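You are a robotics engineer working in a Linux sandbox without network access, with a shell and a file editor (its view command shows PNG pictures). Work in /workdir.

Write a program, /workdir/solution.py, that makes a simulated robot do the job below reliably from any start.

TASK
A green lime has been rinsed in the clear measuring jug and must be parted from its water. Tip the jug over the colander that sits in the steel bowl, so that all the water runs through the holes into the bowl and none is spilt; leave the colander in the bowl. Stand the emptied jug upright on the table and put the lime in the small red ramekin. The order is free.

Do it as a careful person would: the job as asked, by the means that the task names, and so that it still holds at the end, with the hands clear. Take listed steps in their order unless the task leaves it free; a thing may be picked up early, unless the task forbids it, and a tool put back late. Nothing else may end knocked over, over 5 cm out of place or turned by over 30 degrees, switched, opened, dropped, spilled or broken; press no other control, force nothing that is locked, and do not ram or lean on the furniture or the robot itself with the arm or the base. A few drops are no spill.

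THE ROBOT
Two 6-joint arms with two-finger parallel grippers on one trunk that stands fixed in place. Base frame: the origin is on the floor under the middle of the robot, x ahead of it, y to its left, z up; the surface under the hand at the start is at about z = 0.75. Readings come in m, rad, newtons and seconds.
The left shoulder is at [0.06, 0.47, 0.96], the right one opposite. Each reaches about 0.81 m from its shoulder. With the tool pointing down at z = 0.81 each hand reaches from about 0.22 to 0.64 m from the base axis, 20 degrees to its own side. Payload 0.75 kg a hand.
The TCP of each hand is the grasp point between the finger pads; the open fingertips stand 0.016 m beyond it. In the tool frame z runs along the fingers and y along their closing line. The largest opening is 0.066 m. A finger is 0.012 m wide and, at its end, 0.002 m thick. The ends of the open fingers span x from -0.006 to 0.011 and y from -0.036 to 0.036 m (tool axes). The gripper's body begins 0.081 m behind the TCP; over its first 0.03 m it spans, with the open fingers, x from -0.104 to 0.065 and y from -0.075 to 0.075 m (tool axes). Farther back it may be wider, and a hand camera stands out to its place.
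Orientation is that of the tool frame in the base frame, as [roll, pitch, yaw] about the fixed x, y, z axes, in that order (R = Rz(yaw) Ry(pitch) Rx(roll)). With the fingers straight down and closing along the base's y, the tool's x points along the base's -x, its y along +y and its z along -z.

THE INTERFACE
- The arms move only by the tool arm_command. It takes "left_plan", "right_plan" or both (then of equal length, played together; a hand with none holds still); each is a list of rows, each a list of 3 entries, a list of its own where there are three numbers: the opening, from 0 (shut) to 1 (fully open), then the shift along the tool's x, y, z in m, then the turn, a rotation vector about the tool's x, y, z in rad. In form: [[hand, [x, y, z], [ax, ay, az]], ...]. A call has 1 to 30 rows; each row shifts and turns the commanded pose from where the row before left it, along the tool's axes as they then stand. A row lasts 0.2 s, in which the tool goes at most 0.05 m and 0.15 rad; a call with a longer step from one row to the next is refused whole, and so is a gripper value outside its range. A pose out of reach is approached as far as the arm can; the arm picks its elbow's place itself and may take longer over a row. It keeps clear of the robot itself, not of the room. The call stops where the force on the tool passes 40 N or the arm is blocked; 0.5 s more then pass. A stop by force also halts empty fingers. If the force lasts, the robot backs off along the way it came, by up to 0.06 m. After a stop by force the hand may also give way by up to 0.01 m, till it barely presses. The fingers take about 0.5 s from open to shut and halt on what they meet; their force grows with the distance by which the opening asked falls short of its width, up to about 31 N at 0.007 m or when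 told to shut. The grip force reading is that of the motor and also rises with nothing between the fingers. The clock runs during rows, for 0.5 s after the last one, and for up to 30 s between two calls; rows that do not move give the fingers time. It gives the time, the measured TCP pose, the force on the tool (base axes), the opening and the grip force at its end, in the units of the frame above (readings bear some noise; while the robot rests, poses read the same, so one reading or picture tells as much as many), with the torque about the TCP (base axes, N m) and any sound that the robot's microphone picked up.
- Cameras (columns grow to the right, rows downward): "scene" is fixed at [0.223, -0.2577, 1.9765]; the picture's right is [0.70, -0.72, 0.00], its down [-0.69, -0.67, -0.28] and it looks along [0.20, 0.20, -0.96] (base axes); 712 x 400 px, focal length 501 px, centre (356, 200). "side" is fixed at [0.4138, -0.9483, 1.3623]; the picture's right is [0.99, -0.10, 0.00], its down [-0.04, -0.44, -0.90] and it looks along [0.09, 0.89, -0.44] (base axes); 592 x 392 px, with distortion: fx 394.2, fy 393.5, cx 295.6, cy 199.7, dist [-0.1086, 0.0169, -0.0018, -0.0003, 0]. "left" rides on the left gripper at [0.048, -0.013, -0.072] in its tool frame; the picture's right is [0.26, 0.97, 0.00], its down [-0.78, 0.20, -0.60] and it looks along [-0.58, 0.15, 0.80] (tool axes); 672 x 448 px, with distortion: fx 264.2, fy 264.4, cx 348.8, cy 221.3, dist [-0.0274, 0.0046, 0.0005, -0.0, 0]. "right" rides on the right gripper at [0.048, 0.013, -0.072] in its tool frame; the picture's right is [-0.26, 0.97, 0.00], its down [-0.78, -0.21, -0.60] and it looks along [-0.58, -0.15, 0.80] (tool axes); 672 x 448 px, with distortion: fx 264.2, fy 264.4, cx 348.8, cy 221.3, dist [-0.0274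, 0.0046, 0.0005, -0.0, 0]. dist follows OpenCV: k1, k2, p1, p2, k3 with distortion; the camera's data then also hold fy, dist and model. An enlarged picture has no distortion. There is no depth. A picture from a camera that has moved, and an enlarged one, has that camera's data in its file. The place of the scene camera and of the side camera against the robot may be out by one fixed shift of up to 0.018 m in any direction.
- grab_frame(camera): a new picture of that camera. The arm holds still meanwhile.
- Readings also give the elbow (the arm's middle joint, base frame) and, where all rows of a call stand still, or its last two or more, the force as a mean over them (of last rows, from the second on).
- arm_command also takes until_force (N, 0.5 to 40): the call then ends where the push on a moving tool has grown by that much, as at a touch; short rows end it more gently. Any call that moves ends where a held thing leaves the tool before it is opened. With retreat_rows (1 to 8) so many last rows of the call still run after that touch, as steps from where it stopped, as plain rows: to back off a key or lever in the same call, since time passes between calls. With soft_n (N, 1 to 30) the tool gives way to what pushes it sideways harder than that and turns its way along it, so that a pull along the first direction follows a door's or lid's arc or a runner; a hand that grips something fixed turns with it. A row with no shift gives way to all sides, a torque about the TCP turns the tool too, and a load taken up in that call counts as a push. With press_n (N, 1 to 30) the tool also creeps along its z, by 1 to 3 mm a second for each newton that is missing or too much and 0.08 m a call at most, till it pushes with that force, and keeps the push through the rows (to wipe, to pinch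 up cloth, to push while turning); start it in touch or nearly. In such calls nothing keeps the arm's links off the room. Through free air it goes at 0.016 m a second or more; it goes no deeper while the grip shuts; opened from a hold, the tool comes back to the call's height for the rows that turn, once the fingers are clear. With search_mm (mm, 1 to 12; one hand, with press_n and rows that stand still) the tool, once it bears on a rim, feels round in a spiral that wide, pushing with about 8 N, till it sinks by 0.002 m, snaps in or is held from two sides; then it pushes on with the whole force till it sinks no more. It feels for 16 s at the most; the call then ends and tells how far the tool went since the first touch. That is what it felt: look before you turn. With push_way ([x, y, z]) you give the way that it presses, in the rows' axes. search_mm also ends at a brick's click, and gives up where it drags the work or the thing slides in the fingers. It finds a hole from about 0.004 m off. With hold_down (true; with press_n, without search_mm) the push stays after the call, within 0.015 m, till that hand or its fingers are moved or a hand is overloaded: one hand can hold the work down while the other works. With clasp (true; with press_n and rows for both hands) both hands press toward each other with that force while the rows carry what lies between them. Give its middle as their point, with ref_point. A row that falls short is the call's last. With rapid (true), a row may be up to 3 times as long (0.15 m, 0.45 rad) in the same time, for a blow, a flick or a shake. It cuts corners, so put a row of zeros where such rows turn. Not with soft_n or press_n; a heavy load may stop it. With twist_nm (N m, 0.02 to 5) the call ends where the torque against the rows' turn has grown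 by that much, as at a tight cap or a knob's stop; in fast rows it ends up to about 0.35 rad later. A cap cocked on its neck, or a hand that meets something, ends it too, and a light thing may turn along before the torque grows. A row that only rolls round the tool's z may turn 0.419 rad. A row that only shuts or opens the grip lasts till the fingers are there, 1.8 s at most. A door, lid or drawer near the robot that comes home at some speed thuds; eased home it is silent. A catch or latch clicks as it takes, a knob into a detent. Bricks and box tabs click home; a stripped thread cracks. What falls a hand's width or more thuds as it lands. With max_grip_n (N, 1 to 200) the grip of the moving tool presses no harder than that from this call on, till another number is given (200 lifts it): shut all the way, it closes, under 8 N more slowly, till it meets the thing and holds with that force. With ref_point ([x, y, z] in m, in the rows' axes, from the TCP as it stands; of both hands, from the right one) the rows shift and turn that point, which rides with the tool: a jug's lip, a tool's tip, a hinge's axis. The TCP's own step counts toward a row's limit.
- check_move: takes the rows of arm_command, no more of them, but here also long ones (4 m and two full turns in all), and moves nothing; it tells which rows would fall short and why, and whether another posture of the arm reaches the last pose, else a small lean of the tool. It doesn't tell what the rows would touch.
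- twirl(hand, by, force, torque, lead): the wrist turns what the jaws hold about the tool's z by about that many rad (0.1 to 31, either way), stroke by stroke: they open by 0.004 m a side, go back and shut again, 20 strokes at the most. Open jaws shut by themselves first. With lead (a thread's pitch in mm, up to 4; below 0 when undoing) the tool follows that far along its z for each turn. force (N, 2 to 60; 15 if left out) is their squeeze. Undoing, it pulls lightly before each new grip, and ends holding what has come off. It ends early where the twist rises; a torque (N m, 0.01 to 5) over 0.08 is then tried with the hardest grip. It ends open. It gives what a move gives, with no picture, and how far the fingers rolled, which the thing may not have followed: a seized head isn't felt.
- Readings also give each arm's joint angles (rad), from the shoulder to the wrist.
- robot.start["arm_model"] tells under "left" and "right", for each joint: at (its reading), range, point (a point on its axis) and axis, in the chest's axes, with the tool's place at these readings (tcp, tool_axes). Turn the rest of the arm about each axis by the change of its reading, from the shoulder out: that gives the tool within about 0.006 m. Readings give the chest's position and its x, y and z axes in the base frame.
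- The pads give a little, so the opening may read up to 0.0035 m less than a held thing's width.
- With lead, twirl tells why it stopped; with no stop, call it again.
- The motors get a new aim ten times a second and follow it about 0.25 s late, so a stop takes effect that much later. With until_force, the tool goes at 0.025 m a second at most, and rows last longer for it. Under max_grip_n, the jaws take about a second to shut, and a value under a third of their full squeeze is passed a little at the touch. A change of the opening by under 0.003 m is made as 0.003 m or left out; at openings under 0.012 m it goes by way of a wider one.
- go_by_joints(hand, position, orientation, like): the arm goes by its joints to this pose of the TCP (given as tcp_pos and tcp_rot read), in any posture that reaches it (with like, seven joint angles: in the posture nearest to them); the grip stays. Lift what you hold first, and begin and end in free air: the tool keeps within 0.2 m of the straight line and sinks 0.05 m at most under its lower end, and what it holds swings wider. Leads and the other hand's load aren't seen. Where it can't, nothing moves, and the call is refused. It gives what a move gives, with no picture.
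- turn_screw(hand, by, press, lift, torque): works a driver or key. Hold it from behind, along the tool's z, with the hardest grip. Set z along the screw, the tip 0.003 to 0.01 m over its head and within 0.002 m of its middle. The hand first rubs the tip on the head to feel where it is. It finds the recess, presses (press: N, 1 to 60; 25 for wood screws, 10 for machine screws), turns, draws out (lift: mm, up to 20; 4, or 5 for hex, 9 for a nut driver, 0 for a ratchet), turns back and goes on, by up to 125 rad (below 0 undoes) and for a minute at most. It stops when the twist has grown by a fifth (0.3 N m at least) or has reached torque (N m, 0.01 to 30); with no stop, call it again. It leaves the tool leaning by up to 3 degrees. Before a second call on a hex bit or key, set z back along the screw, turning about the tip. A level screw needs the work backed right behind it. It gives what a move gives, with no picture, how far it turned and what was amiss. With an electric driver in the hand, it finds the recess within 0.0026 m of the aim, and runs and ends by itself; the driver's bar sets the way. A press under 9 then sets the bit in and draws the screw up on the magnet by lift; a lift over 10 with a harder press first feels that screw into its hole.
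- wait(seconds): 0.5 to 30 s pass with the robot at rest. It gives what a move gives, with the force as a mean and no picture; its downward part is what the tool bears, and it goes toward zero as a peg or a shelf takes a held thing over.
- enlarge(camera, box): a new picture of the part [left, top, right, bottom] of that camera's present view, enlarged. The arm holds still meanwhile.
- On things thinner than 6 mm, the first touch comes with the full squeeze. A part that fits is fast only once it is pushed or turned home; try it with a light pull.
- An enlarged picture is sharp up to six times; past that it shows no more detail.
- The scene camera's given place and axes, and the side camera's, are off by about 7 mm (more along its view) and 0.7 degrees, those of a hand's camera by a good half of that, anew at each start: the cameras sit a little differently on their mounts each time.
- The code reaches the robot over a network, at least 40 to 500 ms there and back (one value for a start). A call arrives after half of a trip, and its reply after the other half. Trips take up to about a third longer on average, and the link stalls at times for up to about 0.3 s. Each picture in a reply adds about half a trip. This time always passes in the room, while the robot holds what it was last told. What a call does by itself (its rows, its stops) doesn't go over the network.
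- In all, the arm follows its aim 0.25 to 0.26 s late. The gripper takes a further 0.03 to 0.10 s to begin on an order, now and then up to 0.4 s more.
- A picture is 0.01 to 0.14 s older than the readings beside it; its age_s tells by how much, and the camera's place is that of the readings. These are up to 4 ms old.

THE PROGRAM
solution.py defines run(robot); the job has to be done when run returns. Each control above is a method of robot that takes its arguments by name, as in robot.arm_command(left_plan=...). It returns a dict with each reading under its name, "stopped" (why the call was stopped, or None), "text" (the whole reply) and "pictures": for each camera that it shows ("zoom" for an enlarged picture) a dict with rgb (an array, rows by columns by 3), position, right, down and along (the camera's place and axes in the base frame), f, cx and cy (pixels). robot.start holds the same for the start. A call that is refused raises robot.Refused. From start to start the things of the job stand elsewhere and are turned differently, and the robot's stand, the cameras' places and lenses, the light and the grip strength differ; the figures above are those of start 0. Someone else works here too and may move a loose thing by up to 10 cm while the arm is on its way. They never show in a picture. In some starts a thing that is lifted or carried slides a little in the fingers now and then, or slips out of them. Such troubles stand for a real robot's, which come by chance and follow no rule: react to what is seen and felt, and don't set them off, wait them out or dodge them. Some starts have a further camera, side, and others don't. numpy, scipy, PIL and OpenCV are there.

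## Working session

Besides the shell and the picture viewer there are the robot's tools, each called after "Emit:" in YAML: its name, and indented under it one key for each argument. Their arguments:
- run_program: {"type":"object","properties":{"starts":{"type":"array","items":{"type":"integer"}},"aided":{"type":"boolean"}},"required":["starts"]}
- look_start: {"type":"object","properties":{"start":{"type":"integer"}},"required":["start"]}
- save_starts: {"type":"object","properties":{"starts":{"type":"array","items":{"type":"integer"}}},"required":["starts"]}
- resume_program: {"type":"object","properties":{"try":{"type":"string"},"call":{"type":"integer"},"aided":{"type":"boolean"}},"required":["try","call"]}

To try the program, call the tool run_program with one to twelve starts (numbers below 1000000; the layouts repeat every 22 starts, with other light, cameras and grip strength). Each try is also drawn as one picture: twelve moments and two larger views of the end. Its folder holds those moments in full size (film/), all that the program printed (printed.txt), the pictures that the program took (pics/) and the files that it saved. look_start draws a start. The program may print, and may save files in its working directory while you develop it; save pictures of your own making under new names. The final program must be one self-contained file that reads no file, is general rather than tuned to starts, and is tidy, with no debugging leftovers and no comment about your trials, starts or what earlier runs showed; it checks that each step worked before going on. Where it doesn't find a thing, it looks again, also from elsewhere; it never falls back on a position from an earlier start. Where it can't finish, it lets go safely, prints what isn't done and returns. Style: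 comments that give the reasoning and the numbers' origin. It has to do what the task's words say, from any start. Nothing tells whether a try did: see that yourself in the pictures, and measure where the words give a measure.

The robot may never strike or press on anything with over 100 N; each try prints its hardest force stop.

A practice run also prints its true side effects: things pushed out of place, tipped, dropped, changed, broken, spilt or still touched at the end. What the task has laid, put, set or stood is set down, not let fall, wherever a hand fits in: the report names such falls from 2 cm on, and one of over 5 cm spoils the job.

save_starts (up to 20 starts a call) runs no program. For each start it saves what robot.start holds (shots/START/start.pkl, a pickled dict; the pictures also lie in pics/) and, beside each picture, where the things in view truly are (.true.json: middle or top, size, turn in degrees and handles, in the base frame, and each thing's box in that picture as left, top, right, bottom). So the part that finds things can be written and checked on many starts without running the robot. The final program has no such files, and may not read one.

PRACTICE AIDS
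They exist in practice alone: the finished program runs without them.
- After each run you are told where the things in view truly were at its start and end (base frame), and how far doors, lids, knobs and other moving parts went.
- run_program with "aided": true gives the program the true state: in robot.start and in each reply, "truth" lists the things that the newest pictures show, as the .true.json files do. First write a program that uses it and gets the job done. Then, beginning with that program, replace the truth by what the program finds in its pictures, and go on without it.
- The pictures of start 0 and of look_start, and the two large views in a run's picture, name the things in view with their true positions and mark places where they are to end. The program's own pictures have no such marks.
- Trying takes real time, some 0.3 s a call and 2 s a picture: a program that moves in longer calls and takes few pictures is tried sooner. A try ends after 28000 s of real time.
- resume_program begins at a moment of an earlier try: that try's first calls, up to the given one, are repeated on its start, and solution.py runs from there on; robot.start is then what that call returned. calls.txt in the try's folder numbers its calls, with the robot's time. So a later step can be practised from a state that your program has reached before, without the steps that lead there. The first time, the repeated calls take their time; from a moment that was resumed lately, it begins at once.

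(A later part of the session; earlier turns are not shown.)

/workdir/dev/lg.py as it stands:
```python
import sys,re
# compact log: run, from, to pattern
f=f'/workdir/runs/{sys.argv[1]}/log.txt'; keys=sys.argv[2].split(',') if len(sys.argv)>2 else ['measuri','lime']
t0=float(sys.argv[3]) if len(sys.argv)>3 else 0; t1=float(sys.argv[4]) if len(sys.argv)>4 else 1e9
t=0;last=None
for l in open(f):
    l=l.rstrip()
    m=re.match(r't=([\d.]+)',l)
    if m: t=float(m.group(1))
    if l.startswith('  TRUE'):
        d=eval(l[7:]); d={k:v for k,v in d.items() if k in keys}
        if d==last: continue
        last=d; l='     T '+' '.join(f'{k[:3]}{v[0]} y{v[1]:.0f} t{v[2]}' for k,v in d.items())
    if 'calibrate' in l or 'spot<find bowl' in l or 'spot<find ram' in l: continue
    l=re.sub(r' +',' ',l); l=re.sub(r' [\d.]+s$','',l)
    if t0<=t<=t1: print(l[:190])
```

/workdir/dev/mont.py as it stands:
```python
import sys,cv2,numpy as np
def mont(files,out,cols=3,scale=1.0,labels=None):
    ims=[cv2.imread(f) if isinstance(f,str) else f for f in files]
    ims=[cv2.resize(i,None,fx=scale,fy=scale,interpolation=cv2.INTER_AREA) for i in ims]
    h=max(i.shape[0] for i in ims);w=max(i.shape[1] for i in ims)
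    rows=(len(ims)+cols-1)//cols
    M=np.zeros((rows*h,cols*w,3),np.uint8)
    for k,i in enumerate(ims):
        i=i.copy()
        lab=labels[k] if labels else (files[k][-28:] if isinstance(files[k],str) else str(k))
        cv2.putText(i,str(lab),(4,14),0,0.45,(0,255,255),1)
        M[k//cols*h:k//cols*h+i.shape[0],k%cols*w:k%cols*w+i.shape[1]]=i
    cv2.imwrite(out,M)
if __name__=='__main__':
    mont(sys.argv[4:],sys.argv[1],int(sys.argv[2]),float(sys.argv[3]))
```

```bash
cd /workdir; python dev/lg.py 012_start17 measuri,jug 0 70 | head -70; echo; python dev/lg.py 012_start13 measuri,jug 0 110 | head -120
```

```text
 T mea[0.38, -0.164, 0.822] y90 t0
t=3.2 l park<clear p=[0.2883 0.5201 1.1205] e=[ 1.7 -0.1 -0.5] [ 1. -0.2 0.2] sag=[ 1. -0. -0.] D=0.430 F=16 w=0.066
t=8.2 r park<clear p=[ 0.2879 -0.5204 1.1174] e=[2.1 0.4 2.6] [-1.2 -0.5 -0.1] sag=[2. 0. 2.] D=0.430 F=14 w=0.066
 FIT v6 spot<find full_jug_outline [ 0.368 -0.18 0.895] score 0.44 err [-12. -1. 0.]
 FIT v7 spot<find full_jug_outline [ 0.371 -0.177 0.895] score 0.38 err [-9. 2. 0.]
 FIT v7 plan_pour<drain jug_outline [ 0.3755 -0.1785 0.895 -1.5375] score 0.31 err [-5. 1. 0.]
t=15.2 r look_down<plan_pour p=[0.3167 0.0199 0.9862] e=[-3.1 2. 2.5] [1.7 0.2 0.1] sag=[-1. 2. 4.] D=0.532 F=20 w=0.066
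 FIT v8 plan_pour<drain bowl_outline [0.421 0.113 0.879] score 0.35 err [ 1. 12. 4.]
t=17.3 r plan_pour<drain p=[ 0.3372 -0.1736 1.016 ] e=[-0.7 -1.9 -1. ] [-0.4 -0.2 0.1] sag=[-1. 0. 3.] D=0.447 F=17 w=0.066
 FIT v9 plan_pour<drain rim_outline [ 0.394 -0.1735 0.895 ] score 0.48 err [14. 6. 0.]
 FIT v9 plan_pour<drain jug_outline [ 0.394 -0.1735 0.895 -1.5188] score 0.37 err [14. 6. 0.]
t=19.1 r take_jug<drain p=[ 0.3197 -0.1755 0.969 ] e=[ 0.7 1.8 -0.3] [ 0.2 -0.1 -0.1] sag=[-1. 2. 3.] D=0.364 F=14 w=0.066
 FIT v10 take_jug<drain rim_outline [ 0.385 -0.172 0.9025] score 0.42 err [5. 7. 8.]
t=20.5 r take_jug<drain p=[ 0.3253 -0.1537 0.9175] e=[2.1 1.2 0.6] [-0.1 -0. 0. ] sag=[1. 3. 4.] D=0.359 F=7 w=0.066
t=21.9 r take_jug<drain p=[ 0.3408 -0.1353 0.8734] e=[-0.1 -0.8 -0.6] [ 0.2 -0. 0.2] sag=[1. 3. 4.] D=0.364 F=13 w=0.066
 T mea[0.388, -0.165, 0.823] y95 t0
 GRIP right 0.0 0.0045 31.8
 T mea[0.379, -0.168, 0.826] y84 t4
t=25.1 r take_jug<drain p=[ 0.3403 -0.1341 0.9034] e=[ 0.4 -2. -0.6] [-0. 0.1 -0. ] sag=[1. 1. 3.] D=0.373 F=11 w=0.0081
 T mea[0.381, -0.166, 0.827] y96 t6
 DEPTH 0.026 -> 0.000 gate 0.095 [ 48. 65. 125.]
PRINT Setback: the jug has slid too far down the fingers.
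 T mea[0.375, -0.166, 0.846] y94 t10
t=26.3 r stand_jug<clear p=[ 0.3394 -0.1369 0.9253] e=[1.3 0.8 3.5] [ 0.2 -0.6 0. ] sag=[2. 2. 6.] D=0.382 F=14 w=0.0042
 T mea[0.376, -0.169, 0.843] y94 t9
t=27.3 r stand_jug<clear p=[ 0.3399 -0.1389 0.9222] e=[0.8 2.8 0.6] [ 0.5 -0.3 0.2] sag=[2. 2. 6.] D=0.380 F=4 w=0.0042
 T mea[0.376, -0.169, 0.838] y93 t9
t=28.2 r stand_jug<clear p=[ 0.3401 -0.1392 0.9177] e=[ 0.6 3.1 -0.9] [ 0.2 -0.1 0.2] sag=[2. 2. 6.] D=0.378 F=3 w=0.0042
 T mea[0.376, -0.169, 0.831] y93 t9
t=29.2 r stand_jug<clear p=[ 0.3398 -0.1386 0.9105] e=[0.9 2.5 0.3] [ 0.4 -0. 0.3] sag=[2. 2. 6.] D=0.376 F=4 w=0.0042
 T mea[0.377, -0.168, 0.829] y93 t9
t=30.2 r stand_jug<clear p=[ 0.34 -0.1376 0.9081] e=[ 0.7 1.5 -3.3] [0. 0.2 0.2] sag=[2. 2. 6.] D=0.374 F=7 w=0.0039
 T mea[0.38, -0.166, 0.828] y94 t7
t=31.2 r stand_jug<clear p=[ 0.3409 -0.1343 0.9055] e=[-0.2 -1.8 -6.7] [-0.5 0.6 -0. ] sag=[2. 2. 6.] D=0.372 F=11 w=0.0042
 T mea[0.375, -0.167, 0.822] y91 t0
 GRIP right 0.025 0.0252 0.1
 GRIP right 0.066 0.066 0.0
t=36.4 r stand_jug<clear p=[ 0.3426 -0.1321 0.9638] e=[-1.7 -2.2 -3.8] [-0.4 0.4 -0.4] sag=[1. 0. 3.] D=0.397 F=9 w=0.066
t=40.0 r park<clear p=[ 0.2888 -0.5225 1.122 ] e=[ 1.2 2.5 -2. ] [-1.1 0.6 0. ] sag=[2. 2. 1.] D=0.430 F=10 w=0.066
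 FIT v16 spot<find full_jug_outline [ 0.364 -0.184 0.895] score 0.43 err [-11. -2. 0.]
 FIT v17 spot<find full_jug_outline [ 0.37 -0.184 0.895] score 0.34 err [-5. -2. 0.]
 FIT v17 plan_pour<drain jug_outline [ 0.37 -0.1825 0.895 -1.5375] score 0.32 err [-5. -1. 0.]
t=47.1 r look_down<plan_pour p=[0.3159 0.0228 0.9859] e=[-2.3 -0.9 2.8] [ 1.6 -0.1 0.3] sag=[0. 1. 3.] D=0.532 F=20 w=0.066
 FIT v18 plan_pour<drain bowl_outline [0.421 0.113 0.879] score 0.36 err [ 1. 12. 4.]
t=49.4 r plan_pour<drain p=[ 0.334 -0.1747 1.0182] e=[ 0.1 -1.7 -3.2] [-0.3 -0.3 -0.3] sag=[ 0. -0. 1.] D=0.445 F=16 w=0.066
 FIT v19 plan_pour<drain rim_outline [ 0.39 -0.176 0.895] score 0.46 err [15. 6. 0.]
 FIT v19 plan_pour<drain jug_outline [ 0.39 -0.176 0.895 -1.4812] score 0.35 err [15. 6. 0.]
t=51.1 r take_jug<drain p=[ 0.3149 -0.1701 0.9695] e=[ 1.9 1.4 -0.8] [ 0.3 -0.4 0.2] sag=[2. 1. 0.] D=0.365 F=16 w=0.066
 FIT v20 take_jug<drain rim_outline [ 0.3795 -0.173 0.9025] score 0.44 err [4. 9. 8.]
t=52.5 r take_jug<drain p=[ 0.3245 -0.1473 0.9172] e=[-0.3 -0.5 0.9] [0.1 0.2 0.3] sag=[2. 1. 1.] D=0.361 F=7 w=0.066
t=53.9 r take_jug<drain p=[ 0.3387 -0.1319 0.8715] e=[ 0.4 -0.9 1.2] [-0.1 0.2 -0.3] sag=[2. 1. 1.] D=0.366 F=12 w=0.066
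 T mea[0.381, -0.168, 0.823] y96 t0
 GRIP right 0.0 0.0036 32.5
 T mea[0.378, -0.168, 0.843] y95 t3
t=57.1 r take_jug<drain p=[ 0.3398 -0.133 0.8952] e=[-0.7 0.2 7.6] [ 0.4 -0.4 0.3] sag=[1. 1. 7.] D=0.375 F=14 w=0.003
 T mea[0.378, -0.168, 0.843] y95 t4
 DEPTH 0.026 -> 0.023 gate 0.079 [ 40. 65. 125.]
 T mea[0.377, -0.162, 0.982] y97 t4
t=59.1 r tip_jug<drain p=[ 0.3411 -0.1309 1.0348] e=[-2. -1.9 -0.8] [-0.2 -0.1 0.2] sag=[-1. -1. 6.] D=0.436 F=14 w=0.003
 T mea[0.363, 0.15, 1.004] y81 t47
t=62.9 r tip_jug<drain p=[0.3407 0.1453 1.0638] e=[-0.9 2.3 8.6] [ 1.5 0.3 -0.6] sag=[-1. 1. 13.] D=0.570 F=28 w=0.003
 DEPTH 0.023 -> 0.023 gate 0.079 [ 40. 65. 125.]
 FIT v24 tip_jug<drain bowl_outline [0.41 0.1005 0.875 ] score 0.52 err [-10. -1. 0.]
 T mea[0.43, 0.212, 0.998] y27 t88
t=67.4 r tip_jug<drain p=[0.4102 0.1737 1.0259] e=[ 2.4 -1.8 5.1] [ 0. 0.1 -0.2] sag=[ 1. -0. 17.] D=0.568 F=4 w=0.003
 T mea[0.443, 0.15, 1.038] y-4 t123

 T mea[0.43, -0.225, 0.822] y90 t0
t=4.8 l park<clear p=[0.2881 0.5228 1.1175] e=[ 1.9 -2.8 2.5] [ 1.4 -0.5 -0. ] sag=[ 2. -2. 2.] D=0.430 F=13 w=0.066
t=9.0 r park<clear p=[ 0.2887 -0.5202 1.1166] e=[1.3 0.2 3.4] [-1.3 -0.7 -0.1] sag=[1. 0. 3.] D=0.430 F=15 w=0.066
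 FIT v6 spot<find full_jug_outline [ 0.436 -0.24 0.895] score 0.41 err [6. 0. 0.]
 FIT v7 spot<find full_jug_outline [ 0.442 -0.237 0.895] score 0.36 err [12. 3. 0.]
 FIT v7 plan_pour<drain jug_outline [ 0.4405 -0.2385 0.895 -1.6125] score 0.33 err [11. 2. 0.]
t=15.6 r look_down<plan_pour p=[ 0.3804 -0.0181 0.9878] e=[-1.7 0.5 0.7] [1.6 0. 0.3] sag=[-0. 1. 3.] D=0.531 F=19 w=0.066
 FIT v8 plan_pour<drain bowl_outline [0.442 0.053 0.891] score 0.33 err [-28. 13. 16.]
t=17.8 r plan_pour<drain p=[ 0.3506 -0.2308 1.0172] e=[ 1. -1.2 -2.3] [-0.4 0.3 -0.2] sag=[ 0. -0. 1.] D=0.424 F=15 w=0.066
 FIT v9 plan_pour<drain rim_outline [ 0.4245 -0.2275 0.892 ] score 0.48 err [-5. 13. -3.]
 FIT v9 plan_pour<drain jug_outline [ 0.4245 -0.2275 0.892 -1.6313] score 0.37 err [-5. 13. -3.]
t=19.5 r take_jug<drain p=[ 0.3524 -0.2111 0.9652] e=[0.8 1.7 0.5] [ 0.2 -0.3 -0.1] sag=[1. 1. 2.] D=0.361 F=16 w=0.066
 FIT v10 take_jug<drain rim_outline [ 0.426 -0.235 0.892] score 0.34 err [-4. 5. -3.]
t=20.9 r take_jug<drain p=[ 0.3731 -0.1995 0.9118] e=[ 2. -2.3 1. ] [ 0.2 -0.1 -0.1] sag=[ 3. -1. 3.] D=0.356 F=6 w=0.066
t=22.3 r take_jug<drain p=[ 0.3936 -0.19 0.8683] e=[-1.5 0.8 -0.8] [0.1 0.2 0.4] sag=[ 3. -1. 3.] D=0.362 F=12 w=0.066
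 T mea[0.426, -0.219, 0.824] y91 t3
 GRIP right 0.0 0.0036 32.9
 T mea[0.426, -0.219, 0.845] y93 t2
t=25.4 r take_jug<drain p=[ 0.3918 -0.1904 0.8909] e=[0.3 1.2 6.6] [ 0.1 -0.8 0.5] sag=[3. 0. 8.] D=0.370 F=16 w=0.0026
 DEPTH 0.026 -> 0.026 gate 0.076 [ 40. 65. 125.]
 T mea[0.368, -0.134, 0.822] y126 t0
 STOPPED stopped in row 6 (right hand): the held thing left the tool; the commanded pose is now the measured one
 HEARD thud
PRINT Setback: the right hand lost what it held.
t=30.7 r park<clear p=[ 0.2931 -0.5189 1.1275] e=[-3.1 -1.1 -7.5] [-1.1 1.3 -0.4] sag=[ 0. -1. 2.] D=0.430 F=10 w=0.066
 FIT v16 spot<find full_jug_outline [ 0.388 -0.144 0.895] score 0.41 err [11. 2. 0.]
 FIT v17 spot<find full_jug_outline [ 0.388 -0.141 0.895] score 0.39 err [11. 5. 0.]
 FIT v17 plan_pour<drain jug_outline [ 0.3895 -0.144 0.895 -0.975 ] score 0.38 err [13. 2. 0.]
t=37.4 r look_down<plan_pour p=[ 0.3796 -0.0201 0.9861] e=[-0.9 2.5 2.4] [1.5 0.3 0.2] sag=[-0. 1. 4.] D=0.531 F=19 w=0.066
 FIT v18 plan_pour<drain bowl_outline [0.46 0.049 0.881] score 0.33 err [-10. 9. 6.]
t=39.8 r plan_pour<drain p=[ 0.3264 -0.1647 1.0154] e=[-0.3 -1.2 -0.5] [-0.1 -0.1 0.1] sag=[-1. 0. 3.] D=0.450 F=16 w=0.066
 FIT v19 plan_pour<drain rim_outline [ 0.372 -0.125 0.889] score 0.40 err [-5. 21. -6.]
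 FIT v19 plan_pour<drain jug_outline [ 0.372 -0.125 0.889 -0.8063] score 0.33 err [-5. 21. -6.]
t=41.5 r take_jug<drain p=[ 0.3089 -0.1657 0.9631] e=[ 1.4 0.6 -0.4] [ 0.4 -0.3 -0.5] sag=[1. 1. 3.] D=0.375 F=16 w=0.066
 FIT v20 take_jug<drain rim_outline [ 0.3765 -0.1415 0.901 ] score 0.36 err [-0. 5. 6.]
t=42.9 r take_jug<drain p=[ 0.3176 -0.1577 0.9185] e=[-0. 1.3 -1.2] [-0.3 0. 0. ] sag=[1. 2. 2.] D=0.366 F=7 w=0.066
t=44.3 r take_jug<drain p=[ 0.3215 -0.1353 0.8721] e=[-1.7 -0. -0.1] [0.2 0.3 0.1] sag=[1. 2. 2.] D=0.367 F=12 w=0.066
 T mea[0.365, -0.128, 0.823] y133 t1
 GRIP right 0.0 0.0046 32.9
 T mea[0.366, -0.128, 0.826] y141 t1
t=47.4 r take_jug<drain p=[ 0.3213 -0.136 0.8995] e=[-1.5 0.7 2.5] [0. 0.2 0.3] sag=[-1. 2. 4.] D=0.376 F=5 w=0.0033
 DEPTH 0.026 -> 0.007 gate 0.092 [ 40. 65. 125.]
PRINT Setback: the jug has slid too far down the fingers.
 T mea[0.364, -0.129, 0.841] y141 t2
t=48.5 r stand_jug<clear p=[ 0.3192 -0.1357 0.9161] e=[0.6 0.4 4.9] [ 0.1 -0.5 0.1] sag=[-0. 3. 8.] D=0.382 F=15 w=0.0033
 T mea[0.362, -0.131, 0.839] y141 t2
t=49.5 r stand_jug<clear p=[ 0.3178 -0.137 0.9131] e=[2. 1.7 1.9] [ 0.4 -0.5 -0.1] sag=[-0. 3. 8.] D=0.380 F=4 w=0.0033
 T mea[0.362, -0.129, 0.836] y141 t2
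t=50.4 r stand_jug<clear p=[ 0.3179 -0.1359 0.9104] e=[ 1.9 0.6 -1.4] [ 0.2 -0.6 -0.3] sag=[-0. 3. 8.] D=0.378 F=3 w=0.0033
 T mea[0.362, -0.13, 0.83] y141 t1
t=51.4 r stand_jug<clear p=[ 0.3181 -0.1365 0.9043] e=[ 1.7 1.2 -1.3] [ 0.3 -0.4 -0.3] sag=[-0. 3. 8.] D=0.376 F=3 w=0.0033
 T mea[0.362, -0.129, 0.824] y141 t1
t=52.4 r stand_jug<clear p=[ 0.3183 -0.1361 0.8983] e=[ 1.5 0.8 -1.3] [ 0.3 -0.5 -0.2] sag=[-0. 3. 8.] D=0.374 F=4 w=0.0033
 T mea[0.364, -0.126, 0.823] y141 t1
t=53.3 r stand_jug<clear p=[ 0.3199 -0.1345 0.8966] e=[-0.1 -0.8 -5.6] [-0.3 -0. -0.2] sag=[-0. 3. 8.] D=0.372 F=9 w=0.0033
 T mea[0.364, -0.127, 0.822] y141 t0
 GRIP right 0.025 0.0254 0.1
 GRIP right 0.066 0.066 0.2
t=58.0 r stand_jug<clear p=[ 0.3221 -0.1323 0.9664] e=[-2.2 -2.2 -6.4] [-0.5 0.8 -0.2] sag=[-2. 1. 3.] D=0.399 F=10 w=0.066
t=62.8 r park<clear p=[ 0.2886 -0.5197 1.1218] e=[ 1.4 -0.3 -1.8] [-1.2 0.5 -0.4] sag=[-1. 1. 2.] D=0.430 F=7 w=0.066
 FIT v26 spot<find full_jug_outline [ 0.388 -0.136 0.895] score 0.43 err [12. 0. 0.]
 FIT v27 spot<find full_jug_outline [ 0.391 -0.133 0.895] score 0.45 err [15. 3. 0.]
 FIT v27 plan_pour<drain jug_outline [ 0.388 -0.133 0.895 -0.8063] score 0.42 err [12. 3. 0.]
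t=69.4 r look_down<plan_pour p=[ 0.3783 -0.0198 0.9858] e=[0.4 2.2 2.7] [ 1.3 -0.6 0.3] sag=[-0. 2. 4.] D=0.531 F=19 w=0.066
 FIT v28 plan_pour<drain bowl_outline [0.462 0.049 0.879] score 0.34 err [-8. 9. 4.]
t=72.4 r plan_pour<drain p=[ 0.3371 -0.1613 1.0154] e=[-0.7 -1.9 -0.5] [ 0.2 -0.1 -0. ] sag=[-1. 1. 3.] D=0.460 F=18 w=0.066
 FIT v29 plan_pour<drain rim_outline [ 0.3695 -0.1215 0.8995] score 0.43 err [-6. 15. 5.]
 FIT v29 plan_pour<drain jug_outline [ 0.3695 -0.1215 0.8995 -0.7312] score 0.34 err [-6. 15. 5.]
t=74.1 r take_jug<drain p=[ 0.3087 -0.1674 0.9739] e=[ 2.3 1.3 -0.7] [ 0.2 -0.3 0.1] sag=[1. 2. 3.] D=0.384 F=16 w=0.066
 FIT v30 take_jug<drain rim_outline [ 0.3755 -0.1305 0.9025] score 0.38 err [-0. 6. 8.]
t=75.6 r take_jug<drain p=[ 0.3189 -0.1497 0.9181] e=[-1.1 -0. -0. ] [ 0. -0.1 0.3] sag=[0. 2. 3.] D=0.374 F=6 w=0.066
t=76.9 r take_jug<drain p=[ 0.3209 -0.129 0.8753] e=[-2.4 0.4 -2.5] [-0.1 0.3 -0.1] sag=[0. 2. 3.] D=0.375 F=13 w=0.066
 T mea[0.362, -0.121, 0.823] y148 t0
 GRIP right 0.0 0.0026 33.1
 T mea[0.359, -0.123, 0.843] y147 t2
t=80.3 r take_jug<drain p=[ 0.3186 -0.1281 0.8988] e=[-0.1 -0.5 4. ] [ 0.2 -0.6 -0.3] sag=[-0. 1. 6.] D=0.383 F=16 w=0.0026
 T mea[0.359, -0.124, 0.843] y147 t2
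 DEPTH 0.026 -> 0.023 gate 0.079 [ 40. 65. 125.]
 T mea[0.366, -0.127, 0.975] y145 t1
t=82.2 r tip_jug<drain p=[ 0.32 -0.1276 1.0299] e=[-1.5 -1. 4.1] [0.1 0.1 0.2] sag=[-1. 1. 9.] D=0.443 F=13 w=0.0026
 T mea[0.418, 0.128, 0.994] y83 t43
t=86.5 r tip_jug<drain p=[0.4026 0.116 1.0674] e=[-0.6 -0.6 5. ] [ 0.9 0.1 -0.5] sag=[-2. 0. 13.] D=0.570 F=17 w=0.0026
 DEPTH 0.023 -> 0.023 gate 0.079 [ 40. 65. 125.]
 FIT v34 tip_jug<drain bowl_outline [0.488 0.0435 0.875 ] score 0.52 err [18. 4. 0.]
 T mea[0.445, 0.168, 0.973] y41 t83
t=90.9 r tip_jug<drain p=[0.4577 0.1095 1.0274] e=[ 2. -1.1 3.6] [0.2 0.2 0.2] sag=[ 0. -1. 16.] D=0.540 F=3 w=0.0026
 T mea[0.439, 0.111, 1.011] y0 t118
 HEARD thud
t=96.7 r tip_jug<drain p=[0.4861 0.04 1.0321] e=[-0.5 -1.3 -7. ] [-0.5 0.2 0. ] sag=[-0. -2. 10.] D=0.514 F=19 w=0.0026
 T mea[0.399, 0.07, 0.994] y104 t29
t=105.0 r stand_jug<drain p=[0.3763 0.0689 1.0658] e=[-0.8 -1.4 4.3] [-0.1 -0.2 0.2] sag=[-1. -3. 14.] D=0.570 F=14 w=0.0026
 T mea[0.363, -0.127, 0.986] y146 t3
t=109.8 r stand_jug<drain p=[ 0.3183 -0.1312 1.0426] e=[ 0.2 2.6 -8.6] [-0.7 -0.2 -0.1] sag=[-1. -1. 7.] D=0.443 F=16 w=0.0023
 DEPTH 0.023 -> 0.021 gate 0.080 [ 40. 65. 125.]
 T mea[0.358, -0.127, 0.871] y147 t3
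```

```bash
cd /workdir; cat runs/012_start13/printed.txt; sed -n 1,40p runs/012_start13/calls.txt | cut -c1-260; echo; python dev/lg.py 011_start8 measuri,jug 18 45 | head -40; cat runs/011_start8/printed.txt
```

```text
Setback: the right hand lost what it held.
Setback: the jug has slid too far down the fingers.
Done.
1 4.8 s arm_command
2 9.0 s arm_command
3 9.1 s grab_frame
4 9.3 s enlarge
5 9.4 s grab_frame
6 10.0 s enlarge
7 10.1 s grab_frame
8 10.6 s enlarge
9 15.6 s arm_command
10 15.6 s grab_frame
11 17.8 s arm_command
12 17.9 s grab_frame
13 19.5 s arm_command
14 19.6 s grab_frame
15 20.9 s arm_command
16 22.3 s arm_command
17 24.1 s arm_command
18 25.4 s arm_command
19 25.4 s grab_frame
20 27.7 s arm_command
21 30.7 s arm_command
22 30.7 s grab_frame
23 31.0 s enlarge
24 31.1 s grab_frame
25 31.8 s enlarge
26 31.9 s grab_frame
27 32.5 s enlarge
28 37.4 s arm_command
29 37.4 s grab_frame
30 39.8 s arm_command
31 39.9 s grab_frame
32 41.5 s arm_command
33 41.6 s grab_frame
34 42.9 s arm_command
35 44.3 s arm_command
36 46.0 s arm_command
37 47.4 s arm_command
38 47.5 s grab_frame
39 48.5 s arm_command
40 49.5 s arm_command

t=18.8 r look_into_jug<drain p=[ 0.3972 -0.2858 1.0158] e=[-1.6 0.8 -1.2] [-0.8 0.2 -0.4] sag=[-2. 0. 3.] D=0.432 F=17 w=0.0661
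 FIT v9 look_into_jug<drain jug_outline [ 0.436 -0.273 0.8875] score 0.39 err [ 6. -6. -7.]
 FIT v9 lime_near<look_into_jug lime_outline [ 0.4335 -0.2805 0.7685] score 0.55 err [ 4. -14. -9.]
t=20.9 r take_jug<drain p=[ 0.3742 -0.25 0.9652] e=[ 3. 1.5 -1.4] [ 0. -0.7 0.1] sag=[-0. 2. 2.] D=0.389 F=8 w=0.0661
 FIT v10 take_jug<drain jug_outline [ 0.439 -0.2685 0.8875] score 0.27 err [ 9. -2. -7.]
t=22.8 r take_jug<drain p=[ 0.3901 -0.2318 0.9061] e=[ 1.8 -2. -0.3] [ 0.2 -0.3 0.2] sag=[1. 0. 1.] D=0.382 F=5 w=0.0661
t=24.3 r take_jug<drain p=[ 0.3987 -0.2263 0.8553] e=[3. 0.9 2.2] [0.2 0.2 0. ] sag=[1. 0. 1.] D=0.380 F=8 w=0.0661
 T mea[0.432, -0.257, 0.824] y88 t2
 GRIP right 0.0 0.0047 32.9
 T mea[0.432, -0.255, 0.849] y89 t2
t=27.7 r take_jug<drain p=[ 0.3981 -0.2256 0.8793] e=[3.6 0.2 8.2] [ 0.3 -0.3 -0.2] sag=[4. 0. 8.] D=0.388 F=14 w=0.0047
 DEPTH 0.030 -> 0.035 gate 0.059 [ 40. 75. 125.]
 T mea[0.41, -0.219, 0.822] y86 t0
 STOPPED stopped in row 5 (right hand): the held thing left the tool; the commanded pose is now the measured one
PRINT Setback: the right hand lost what it held.
t=33.2 r park<clear p=[ 0.294 -0.5182 1.1246] e=[-4. -1.8 -4.6] [-1. 2. -0.3] sag=[ 1. -1. 4.] D=0.430 F=13 w=0.0661
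 FIT v12 find<survey bowl_outline [0.488 0.045 0.875] score 0.65 err [18. 32. 0.]
 FIT v13 find<survey bowl_outline [0.485 0.048 0.875] score 0.85 err [15. 35. 0.]
 FIT v14 find<survey ramekin_outline [0.325 0.2825 0.796 ] score 0.73 err [10. 34. 0.]
 FIT v15 find<survey ramekin_outline [0.325 0.2825 0.796 ] score 0.85 err [10. 34. 0.]
 FIT v16 find<drain full_jug_outline [ 0.42 -0.208 0.895] score 0.38 err [11. 26. 0.]
 FIT v17 find<drain full_jug_outline [ 0.423 -0.205 0.895] score 0.37 err [14. 29. 0.]
 FIT v17 drain<attempt jug_outline [ 0.423 -0.205 0.895 -1.65 ] score 0.25 err [14. 29. 0.]
t=40.7 r look_down<drain p=[ 0.3784 -0.0159 0.9851] e=[-2.7 0.2 2.8] [ 1.4 -0.4 0.4] sag=[-1. -1. 7.] D=0.531 F=21 w=0.0661
 FIT v18 drain<attempt bowl_outline [0.477 0.008 0.877] score 0.45 err [ 7. -5. 2.]
t=43.5 r look_into_jug<drain p=[ 0.3692 -0.2449 1.0223] e=[ 0.8 -1.8 -7.7] [-0.4 0.1 -0.4] sag=[-0. -3. 0.] D=0.429 F=16 w=0.0661
 FIT v19 look_into_jug<drain jug_outline [ 0.418 -0.242 0.889] score 0.40 err [ 9. -8. -6.]
 FIT v19 lime_near<look_into_jug lime_outline [ 0.4155 -0.252 0.77 ] score 0.59 err [ 8. -13. -7.]
Setback: the right hand lost what it held.
Done.
```

View /workdir/runs/012_start13/film.png

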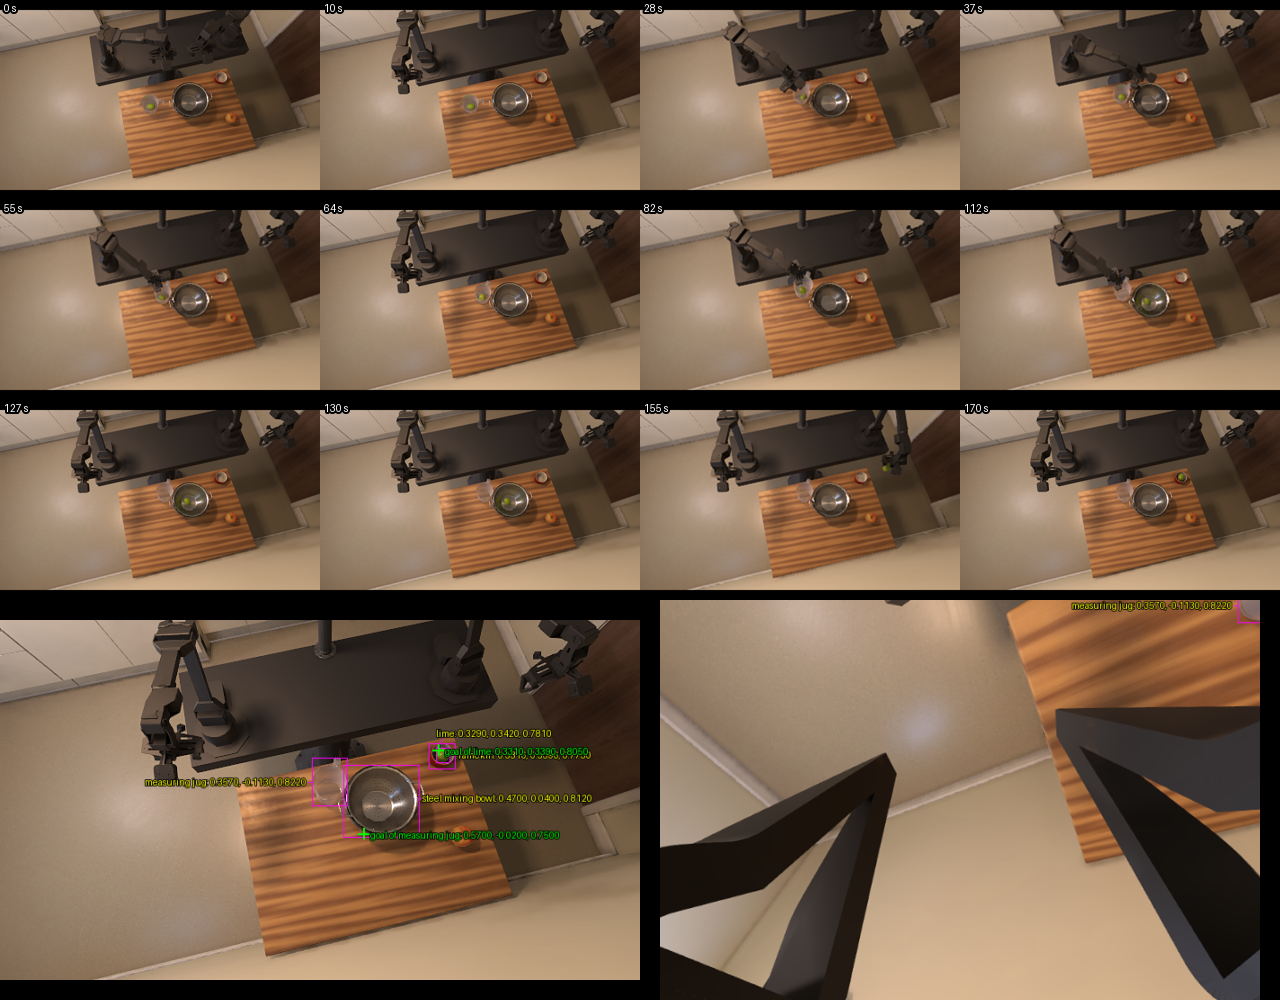

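```bash
cd /workdir; ls runs/012_start13/pics | grep right.png; ls runs/012_start14/pics | grep right.png; ls runs/012_start17/pics | grep right.png; python dev/mont.py /tmp/m.png 2 1.0 runs/012_start17/pics/022_right.png runs/012_start13/pics/022_right.png runs/012_start14/pics/023_right.png runs/012_start0/pics/022_right.png 2>&1 | tail -3
```

```text
000_right.png
012_right.png
014_right.png
016_right.png
022_right.png
034_right.png
036_right.png
038_right.png
044_right.png
066_right.png
068_right.png
070_right.png
076_right.png
080_right.png
090_right.png
000_right.png
012_right.png
014_right.png
017_right.png
023_right.png
027_right.png
037_right.png
000_right.png
012_right.png
014_right.png
016_right.png
022_right.png
044_right.png
046_right.png
048_right.png
054_right.png
058_right.png
068_right.png
         ~~~~~~~~~~^^^^^^^^^^^^^^^^^^^^^^^^^^^^^^^^^^^^^^^^^^^^^^^^^^^^^^^
cv2.error: OpenCV(4.12.0) /io/opencv/modules/imgproc/src/resize.cpp:4208: error: (-215:Assertion failed) !ssize.empty() in function 'resize'
```

View /tmp/m.png

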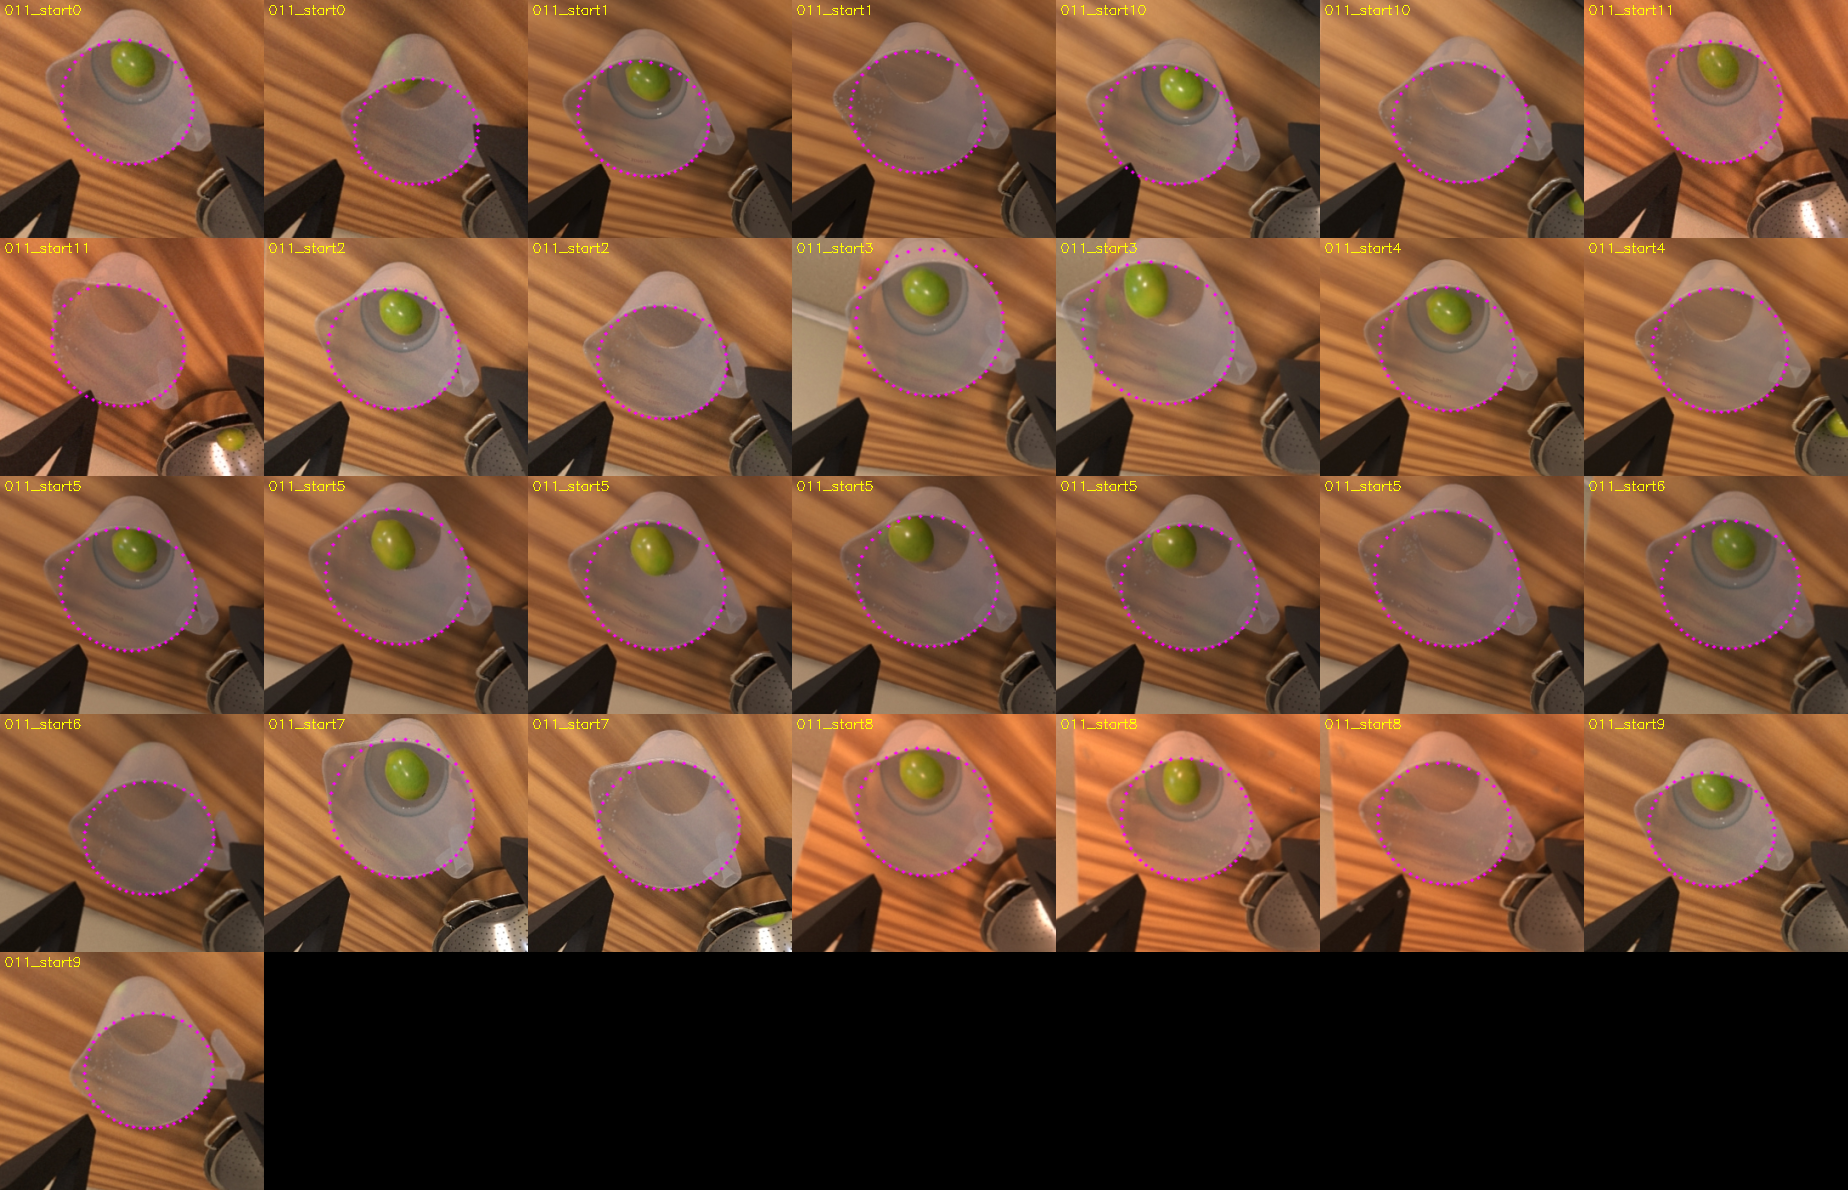

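```bash
cd /workdir; ls runs/012_start0/pics | grep right.png; python dev/mont.py /tmp/m.png 3 0.9 runs/012_start17/pics/022_right.png runs/012_start13/pics/022_right.png runs/012_start14/pics/023_right.png runs/012_start17/pics/054_right.png runs/012_start13/pics/044_right.png runs/012_start13/pics/076_right.png 2>&1 | tail -3
```

```text
000_right.png
012_right.png
014_right.png
017_right.png
023_right.png
027_right.png
037_right.png
```

View /tmp/m.png

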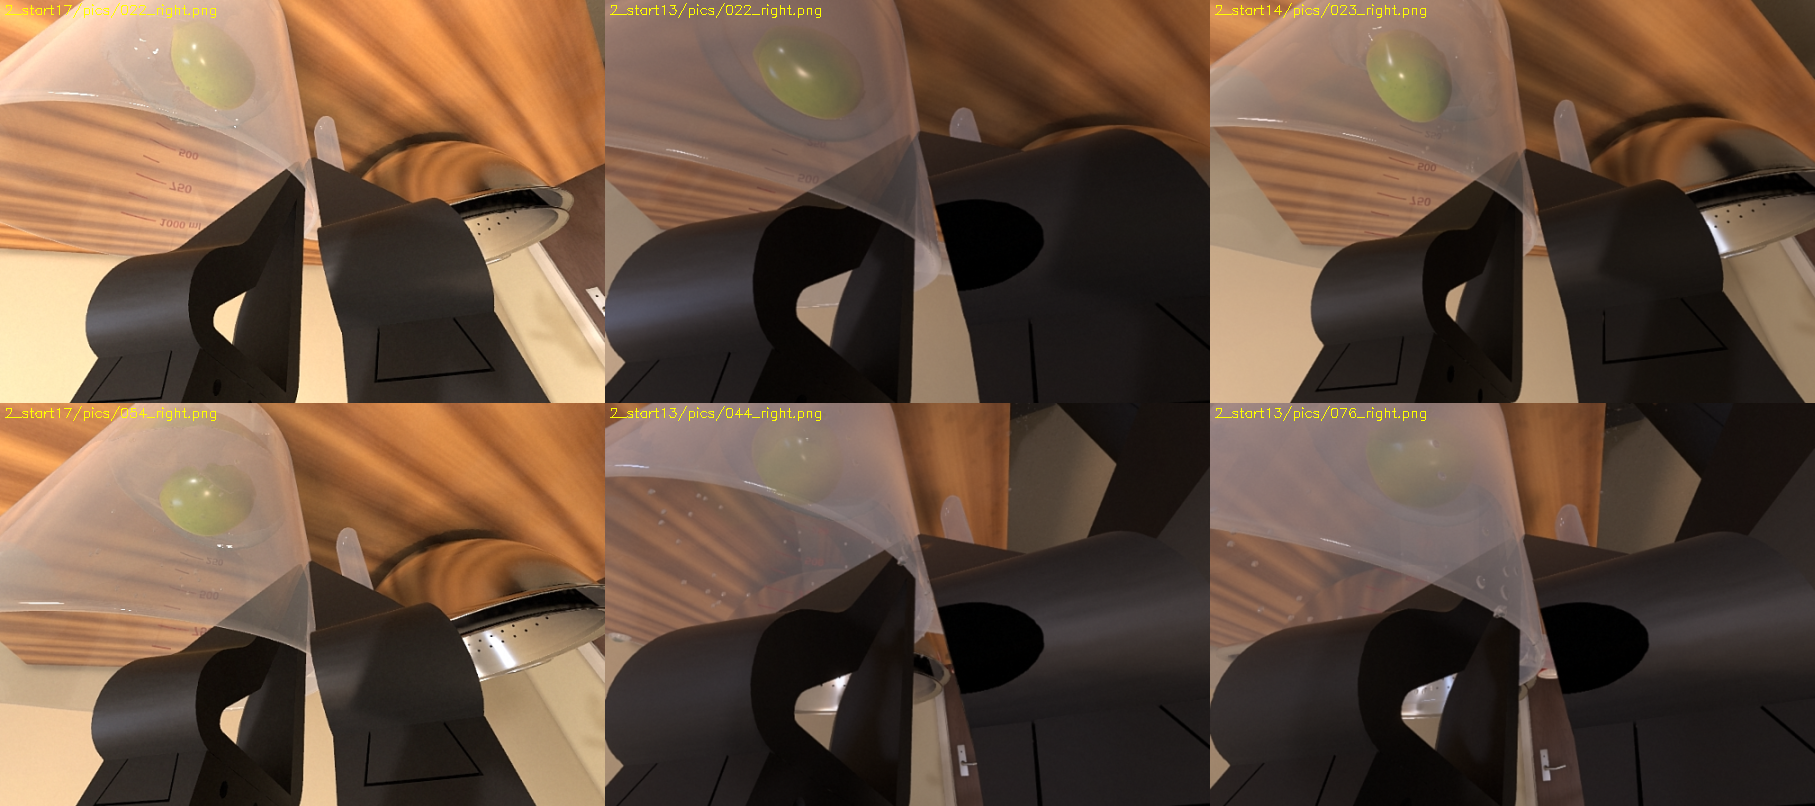

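```bash
cd /workdir; for r in runs/01[012]_start*; do echo "$r: $(grep -h -E 'DEPTH|GRIP right 0.0 |left the tool' $r/log.txt | sed -E 's/ +/ /g; s/DEPTH //; s/gate [0-9.]+ //; s/GRIP right 0.0/G/; s/STOPPED stopped in//; s/\(right hand.*//' | tr '\n' '|' | cut -c1-330)"; done; ls runs/008_start*/ | head -20; tail -30 runs/008_start13/printed.txt 2>/dev/null | cut -c1-200
```

```text
runs/010_start0:  G 0.0025 31.2| 0.030 -> 0.031 [ 40. 75. 125.]| 0.031 -> 0.029 [ 40. 75. 125.]| 0.029 -> 0.027 [ 40. 75. 125.]|
runs/010_start1:  G 0.0042 30.1| 0.030 -> 0.026 [ 40. 65. 125.]| 0.026 -> 0.026 [ 40. 65. 125.]| 0.026 -> 0.026 [ 40. 65. 125.]|
runs/011_start0:  G 0.0069 31.0| 0.030 -> 0.036 [ 40. 65. 125.]| 0.036 -> 0.033 [ 40. 65. 125.]| 0.033 -> 0.031 [ 40. 65. 125.]|
runs/011_start1:  G 0.004 30.3| 0.030 -> 0.026 [ 40. 65. 125.]| 0.026 -> 0.026 [ 40. 65. 125.]| 0.026 -> 0.026 [ 40. 65. 125.]|
runs/011_start10:  G 0.0025 33.2| 0.030 -> 0.030 [ 40. 75. 125.]| 0.030 -> 0.030 [ 40. 75. 125.]| 0.030 -> 0.030 [ 40. 75. 125.]|
runs/011_start11:  G 0.0064 25.0| 0.015 -> 0.015 [ 56. 50. 110.]| 0.015 -> 0.015 [ 56. 50. 110.]| 0.015 -> 0.013 [ 56. 50. 110.]|
runs/011_start2:  G 0.0042 27.4| 0.030 -> 0.034 [ 40. 75. 125.]| 0.034 -> 0.032 [ 40. 75. 125.]| 0.032 -> 0.032 [ 40. 75. 125.]|
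runs/011_start3:  G 0.0049 33.1| 0.030 -> 0.040 [40. 75. 95.]| 0.040 -> 0.040 [40. 75. 95.]| 0.040 -> 0.040 [40. 75. 95.]|
runs/011_start4:  G 0.0047 32.9| 0.030 -> 0.027 [ 40. 65. 125.]| 0.027 -> 0.027 [ 40. 65. 125.]| 0.027 -> 0.027 [ 40. 65. 125.]|
runs/011_start5:  G 0.0058 20.2| 0.030 -> 0.036 [ 40. 65. 125.]| 0.036 -> 0.036 [ 40. 65. 125.]| 0.036 -> 0.035 [ 40. 65. 125.]| G 0.0058 20.0| 0.030 -> 0.034 [ 40. 65. 125.]| 0.034 -> 0.034 [ 40. 65. 125.]| 0.034 -> 0.033 [ 40. 65. 125.]| G 0.0055 19.9| 0.030 -> 0.036 [ 40. 65. 125.]| 0.036 -> 0.036 [ 40. 65. 125.]| 0.036 -> 0.036 [ 40. 65. 125
runs/011_start6:  G 0.0062 33.5| 0.026 -> 0.027 [ 48. 65. 125.]| 0.027 -> 0.026 [ 48. 65. 125.]| 0.026 -> 0.025 [ 48. 65. 125.]|
runs/011_start7:  G 0.0032 26.2| 0.019 -> 0.023 [ 56. 65. 125.]| 0.023 -> 0.023 [ 56. 65. 125.]| 0.023 -> 0.022 [ 56. 65. 125.]|
runs/011_start8:  G 0.0047 32.9| 0.030 -> 0.035 [ 40. 75. 125.]|  row 5 | G 0.0032 33.0| 0.030 -> 0.032 [ 40. 75. 125.]| 0.032 -> 0.029 [ 40. 75. 125.]| 0.029 -> 0.028 [ 40. 75. 125.]|
runs/011_start9:  G 0.0065 21.9| 0.026 -> 0.027 [ 48. 65. 125.]| 0.027 -> 0.024 [ 48. 65. 125.]| 0.024 -> 0.014 [ 48. 65. 125.]|
runs/012_start0:  G 0.0062 31.1| 0.026 -> 0.037 [ 40. 65. 125.]| 0.037 -> 0.036 [ 40. 65. 125.]| 0.036 -> 0.037 [ 40. 65. 125.]|
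runs/012_start11:  G 0.0076 25.2| 0.021 -> 0.020 [ 56. 55. 125.]| 0.020 -> 0.019 [ 56. 55. 125.]| 0.019 -> 0.018 [ 56. 55. 125.]|
runs/012_start12:  G 0.0036 29.2| 0.026 -> 0.026 [48. 65. 80.]| 0.026 -> 0.017 [48. 65. 80.]| 0.017 -> 0.013 [48. 65. 80.]|
runs/012_start13:  G 0.0036 32.9| 0.026 -> 0.026 [ 40. 65. 125.]|  row 6 | G 0.0046 32.9| 0.026 -> 0.007 [ 40. 65. 125.]| G 0.0026 33.1| 0.026 -> 0.023 [ 40. 65. 125.]| 0.023 -> 0.023 [ 40. 65. 125.]| 0.023 -> 0.021 [ 40. 65. 125.]|
runs/012_start14:  G 0.003 31.8| 0.026 -> 0.014 [40. 65. 95.]| 0.014 -> 0.014 [40. 65. 95.]| 0.014 -> 0.009 [40. 65. 95.]|
runs/012_start15:  G 0.0046 33.0| 0.026 -> 0.023 [ 48. 65. 125.]| 0.023 -> 0.023 [ 48. 65. 125.]| 0.023 -> 0.021 [ 48. 65. 125.]|
runs/012_start16:  G 0.0052 26.7| 0.026 -> 0.026 [ 40. 65. 125.]| 0.026 -> 0.025 [ 40. 65. 125.]| 0.025 -> 0.024 [ 40. 65. 125.]|
runs/012_start17:  G 0.0045 31.8| 0.026 -> 0.000 [ 48. 65. 125.]| G 0.0036 32.5| 0.026 -> 0.023 [ 40. 65. 125.]| 0.023 -> 0.023 [ 40. 65. 125.]| 0.023 -> 0.017 [ 40. 65. 125.]|
runs/012_start3:  G 0.0049 33.5| 0.026 -> 0.023 [48. 65. 80.]| 0.023 -> 0.023 [48. 65. 80.]| 0.023 -> 0.022 [48. 65. 80.]|
runs/012_start5:  G 0.0056 19.9| 0.026 -> 0.026 [ 40. 65. 125.]| 0.026 -> 0.025 [ 40. 65. 125.]| 0.025 -> 0.024 [ 40. 65. 125.]|
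runs/012_start7:  G 0.0048 26.3| 0.026 -> 0.024 [ 56. 65. 125.]| 0.024 -> 0.022 [ 56. 65. 125.]| 0.022 -> 0.015 [ 56. 65. 125.]|
runs/012_start9:  G 0.0057 22.6| 0.026 -> 0.025 [ 48. 65. 125.]| 0.025 -> 0.023 [ 48. 65. 125.]| 0.023 -> 0.017 [ 48. 65. 125.]|
runs/008_start1/:
calls.txt
d_00_scene.pkl
d_01_zjug.pkl
d_02_zbowl.pkl
d_03_zram.pkl
d_04_jug1.pkl
d_05_jug2.pkl
d_06_jug3.pkl
d_07_jug4.pkl
d_08_zbowl2.pkl
d_09_pour45.pkl
d_10_zpour45.pkl
d_11_pour120.pkl
d_12_zpour120.pkl
d_13_back.pkl
d_14_released.pkl
d_15_scene2.pkl
d_16_zlime.pkl
d_17_zjug2.pkl
```

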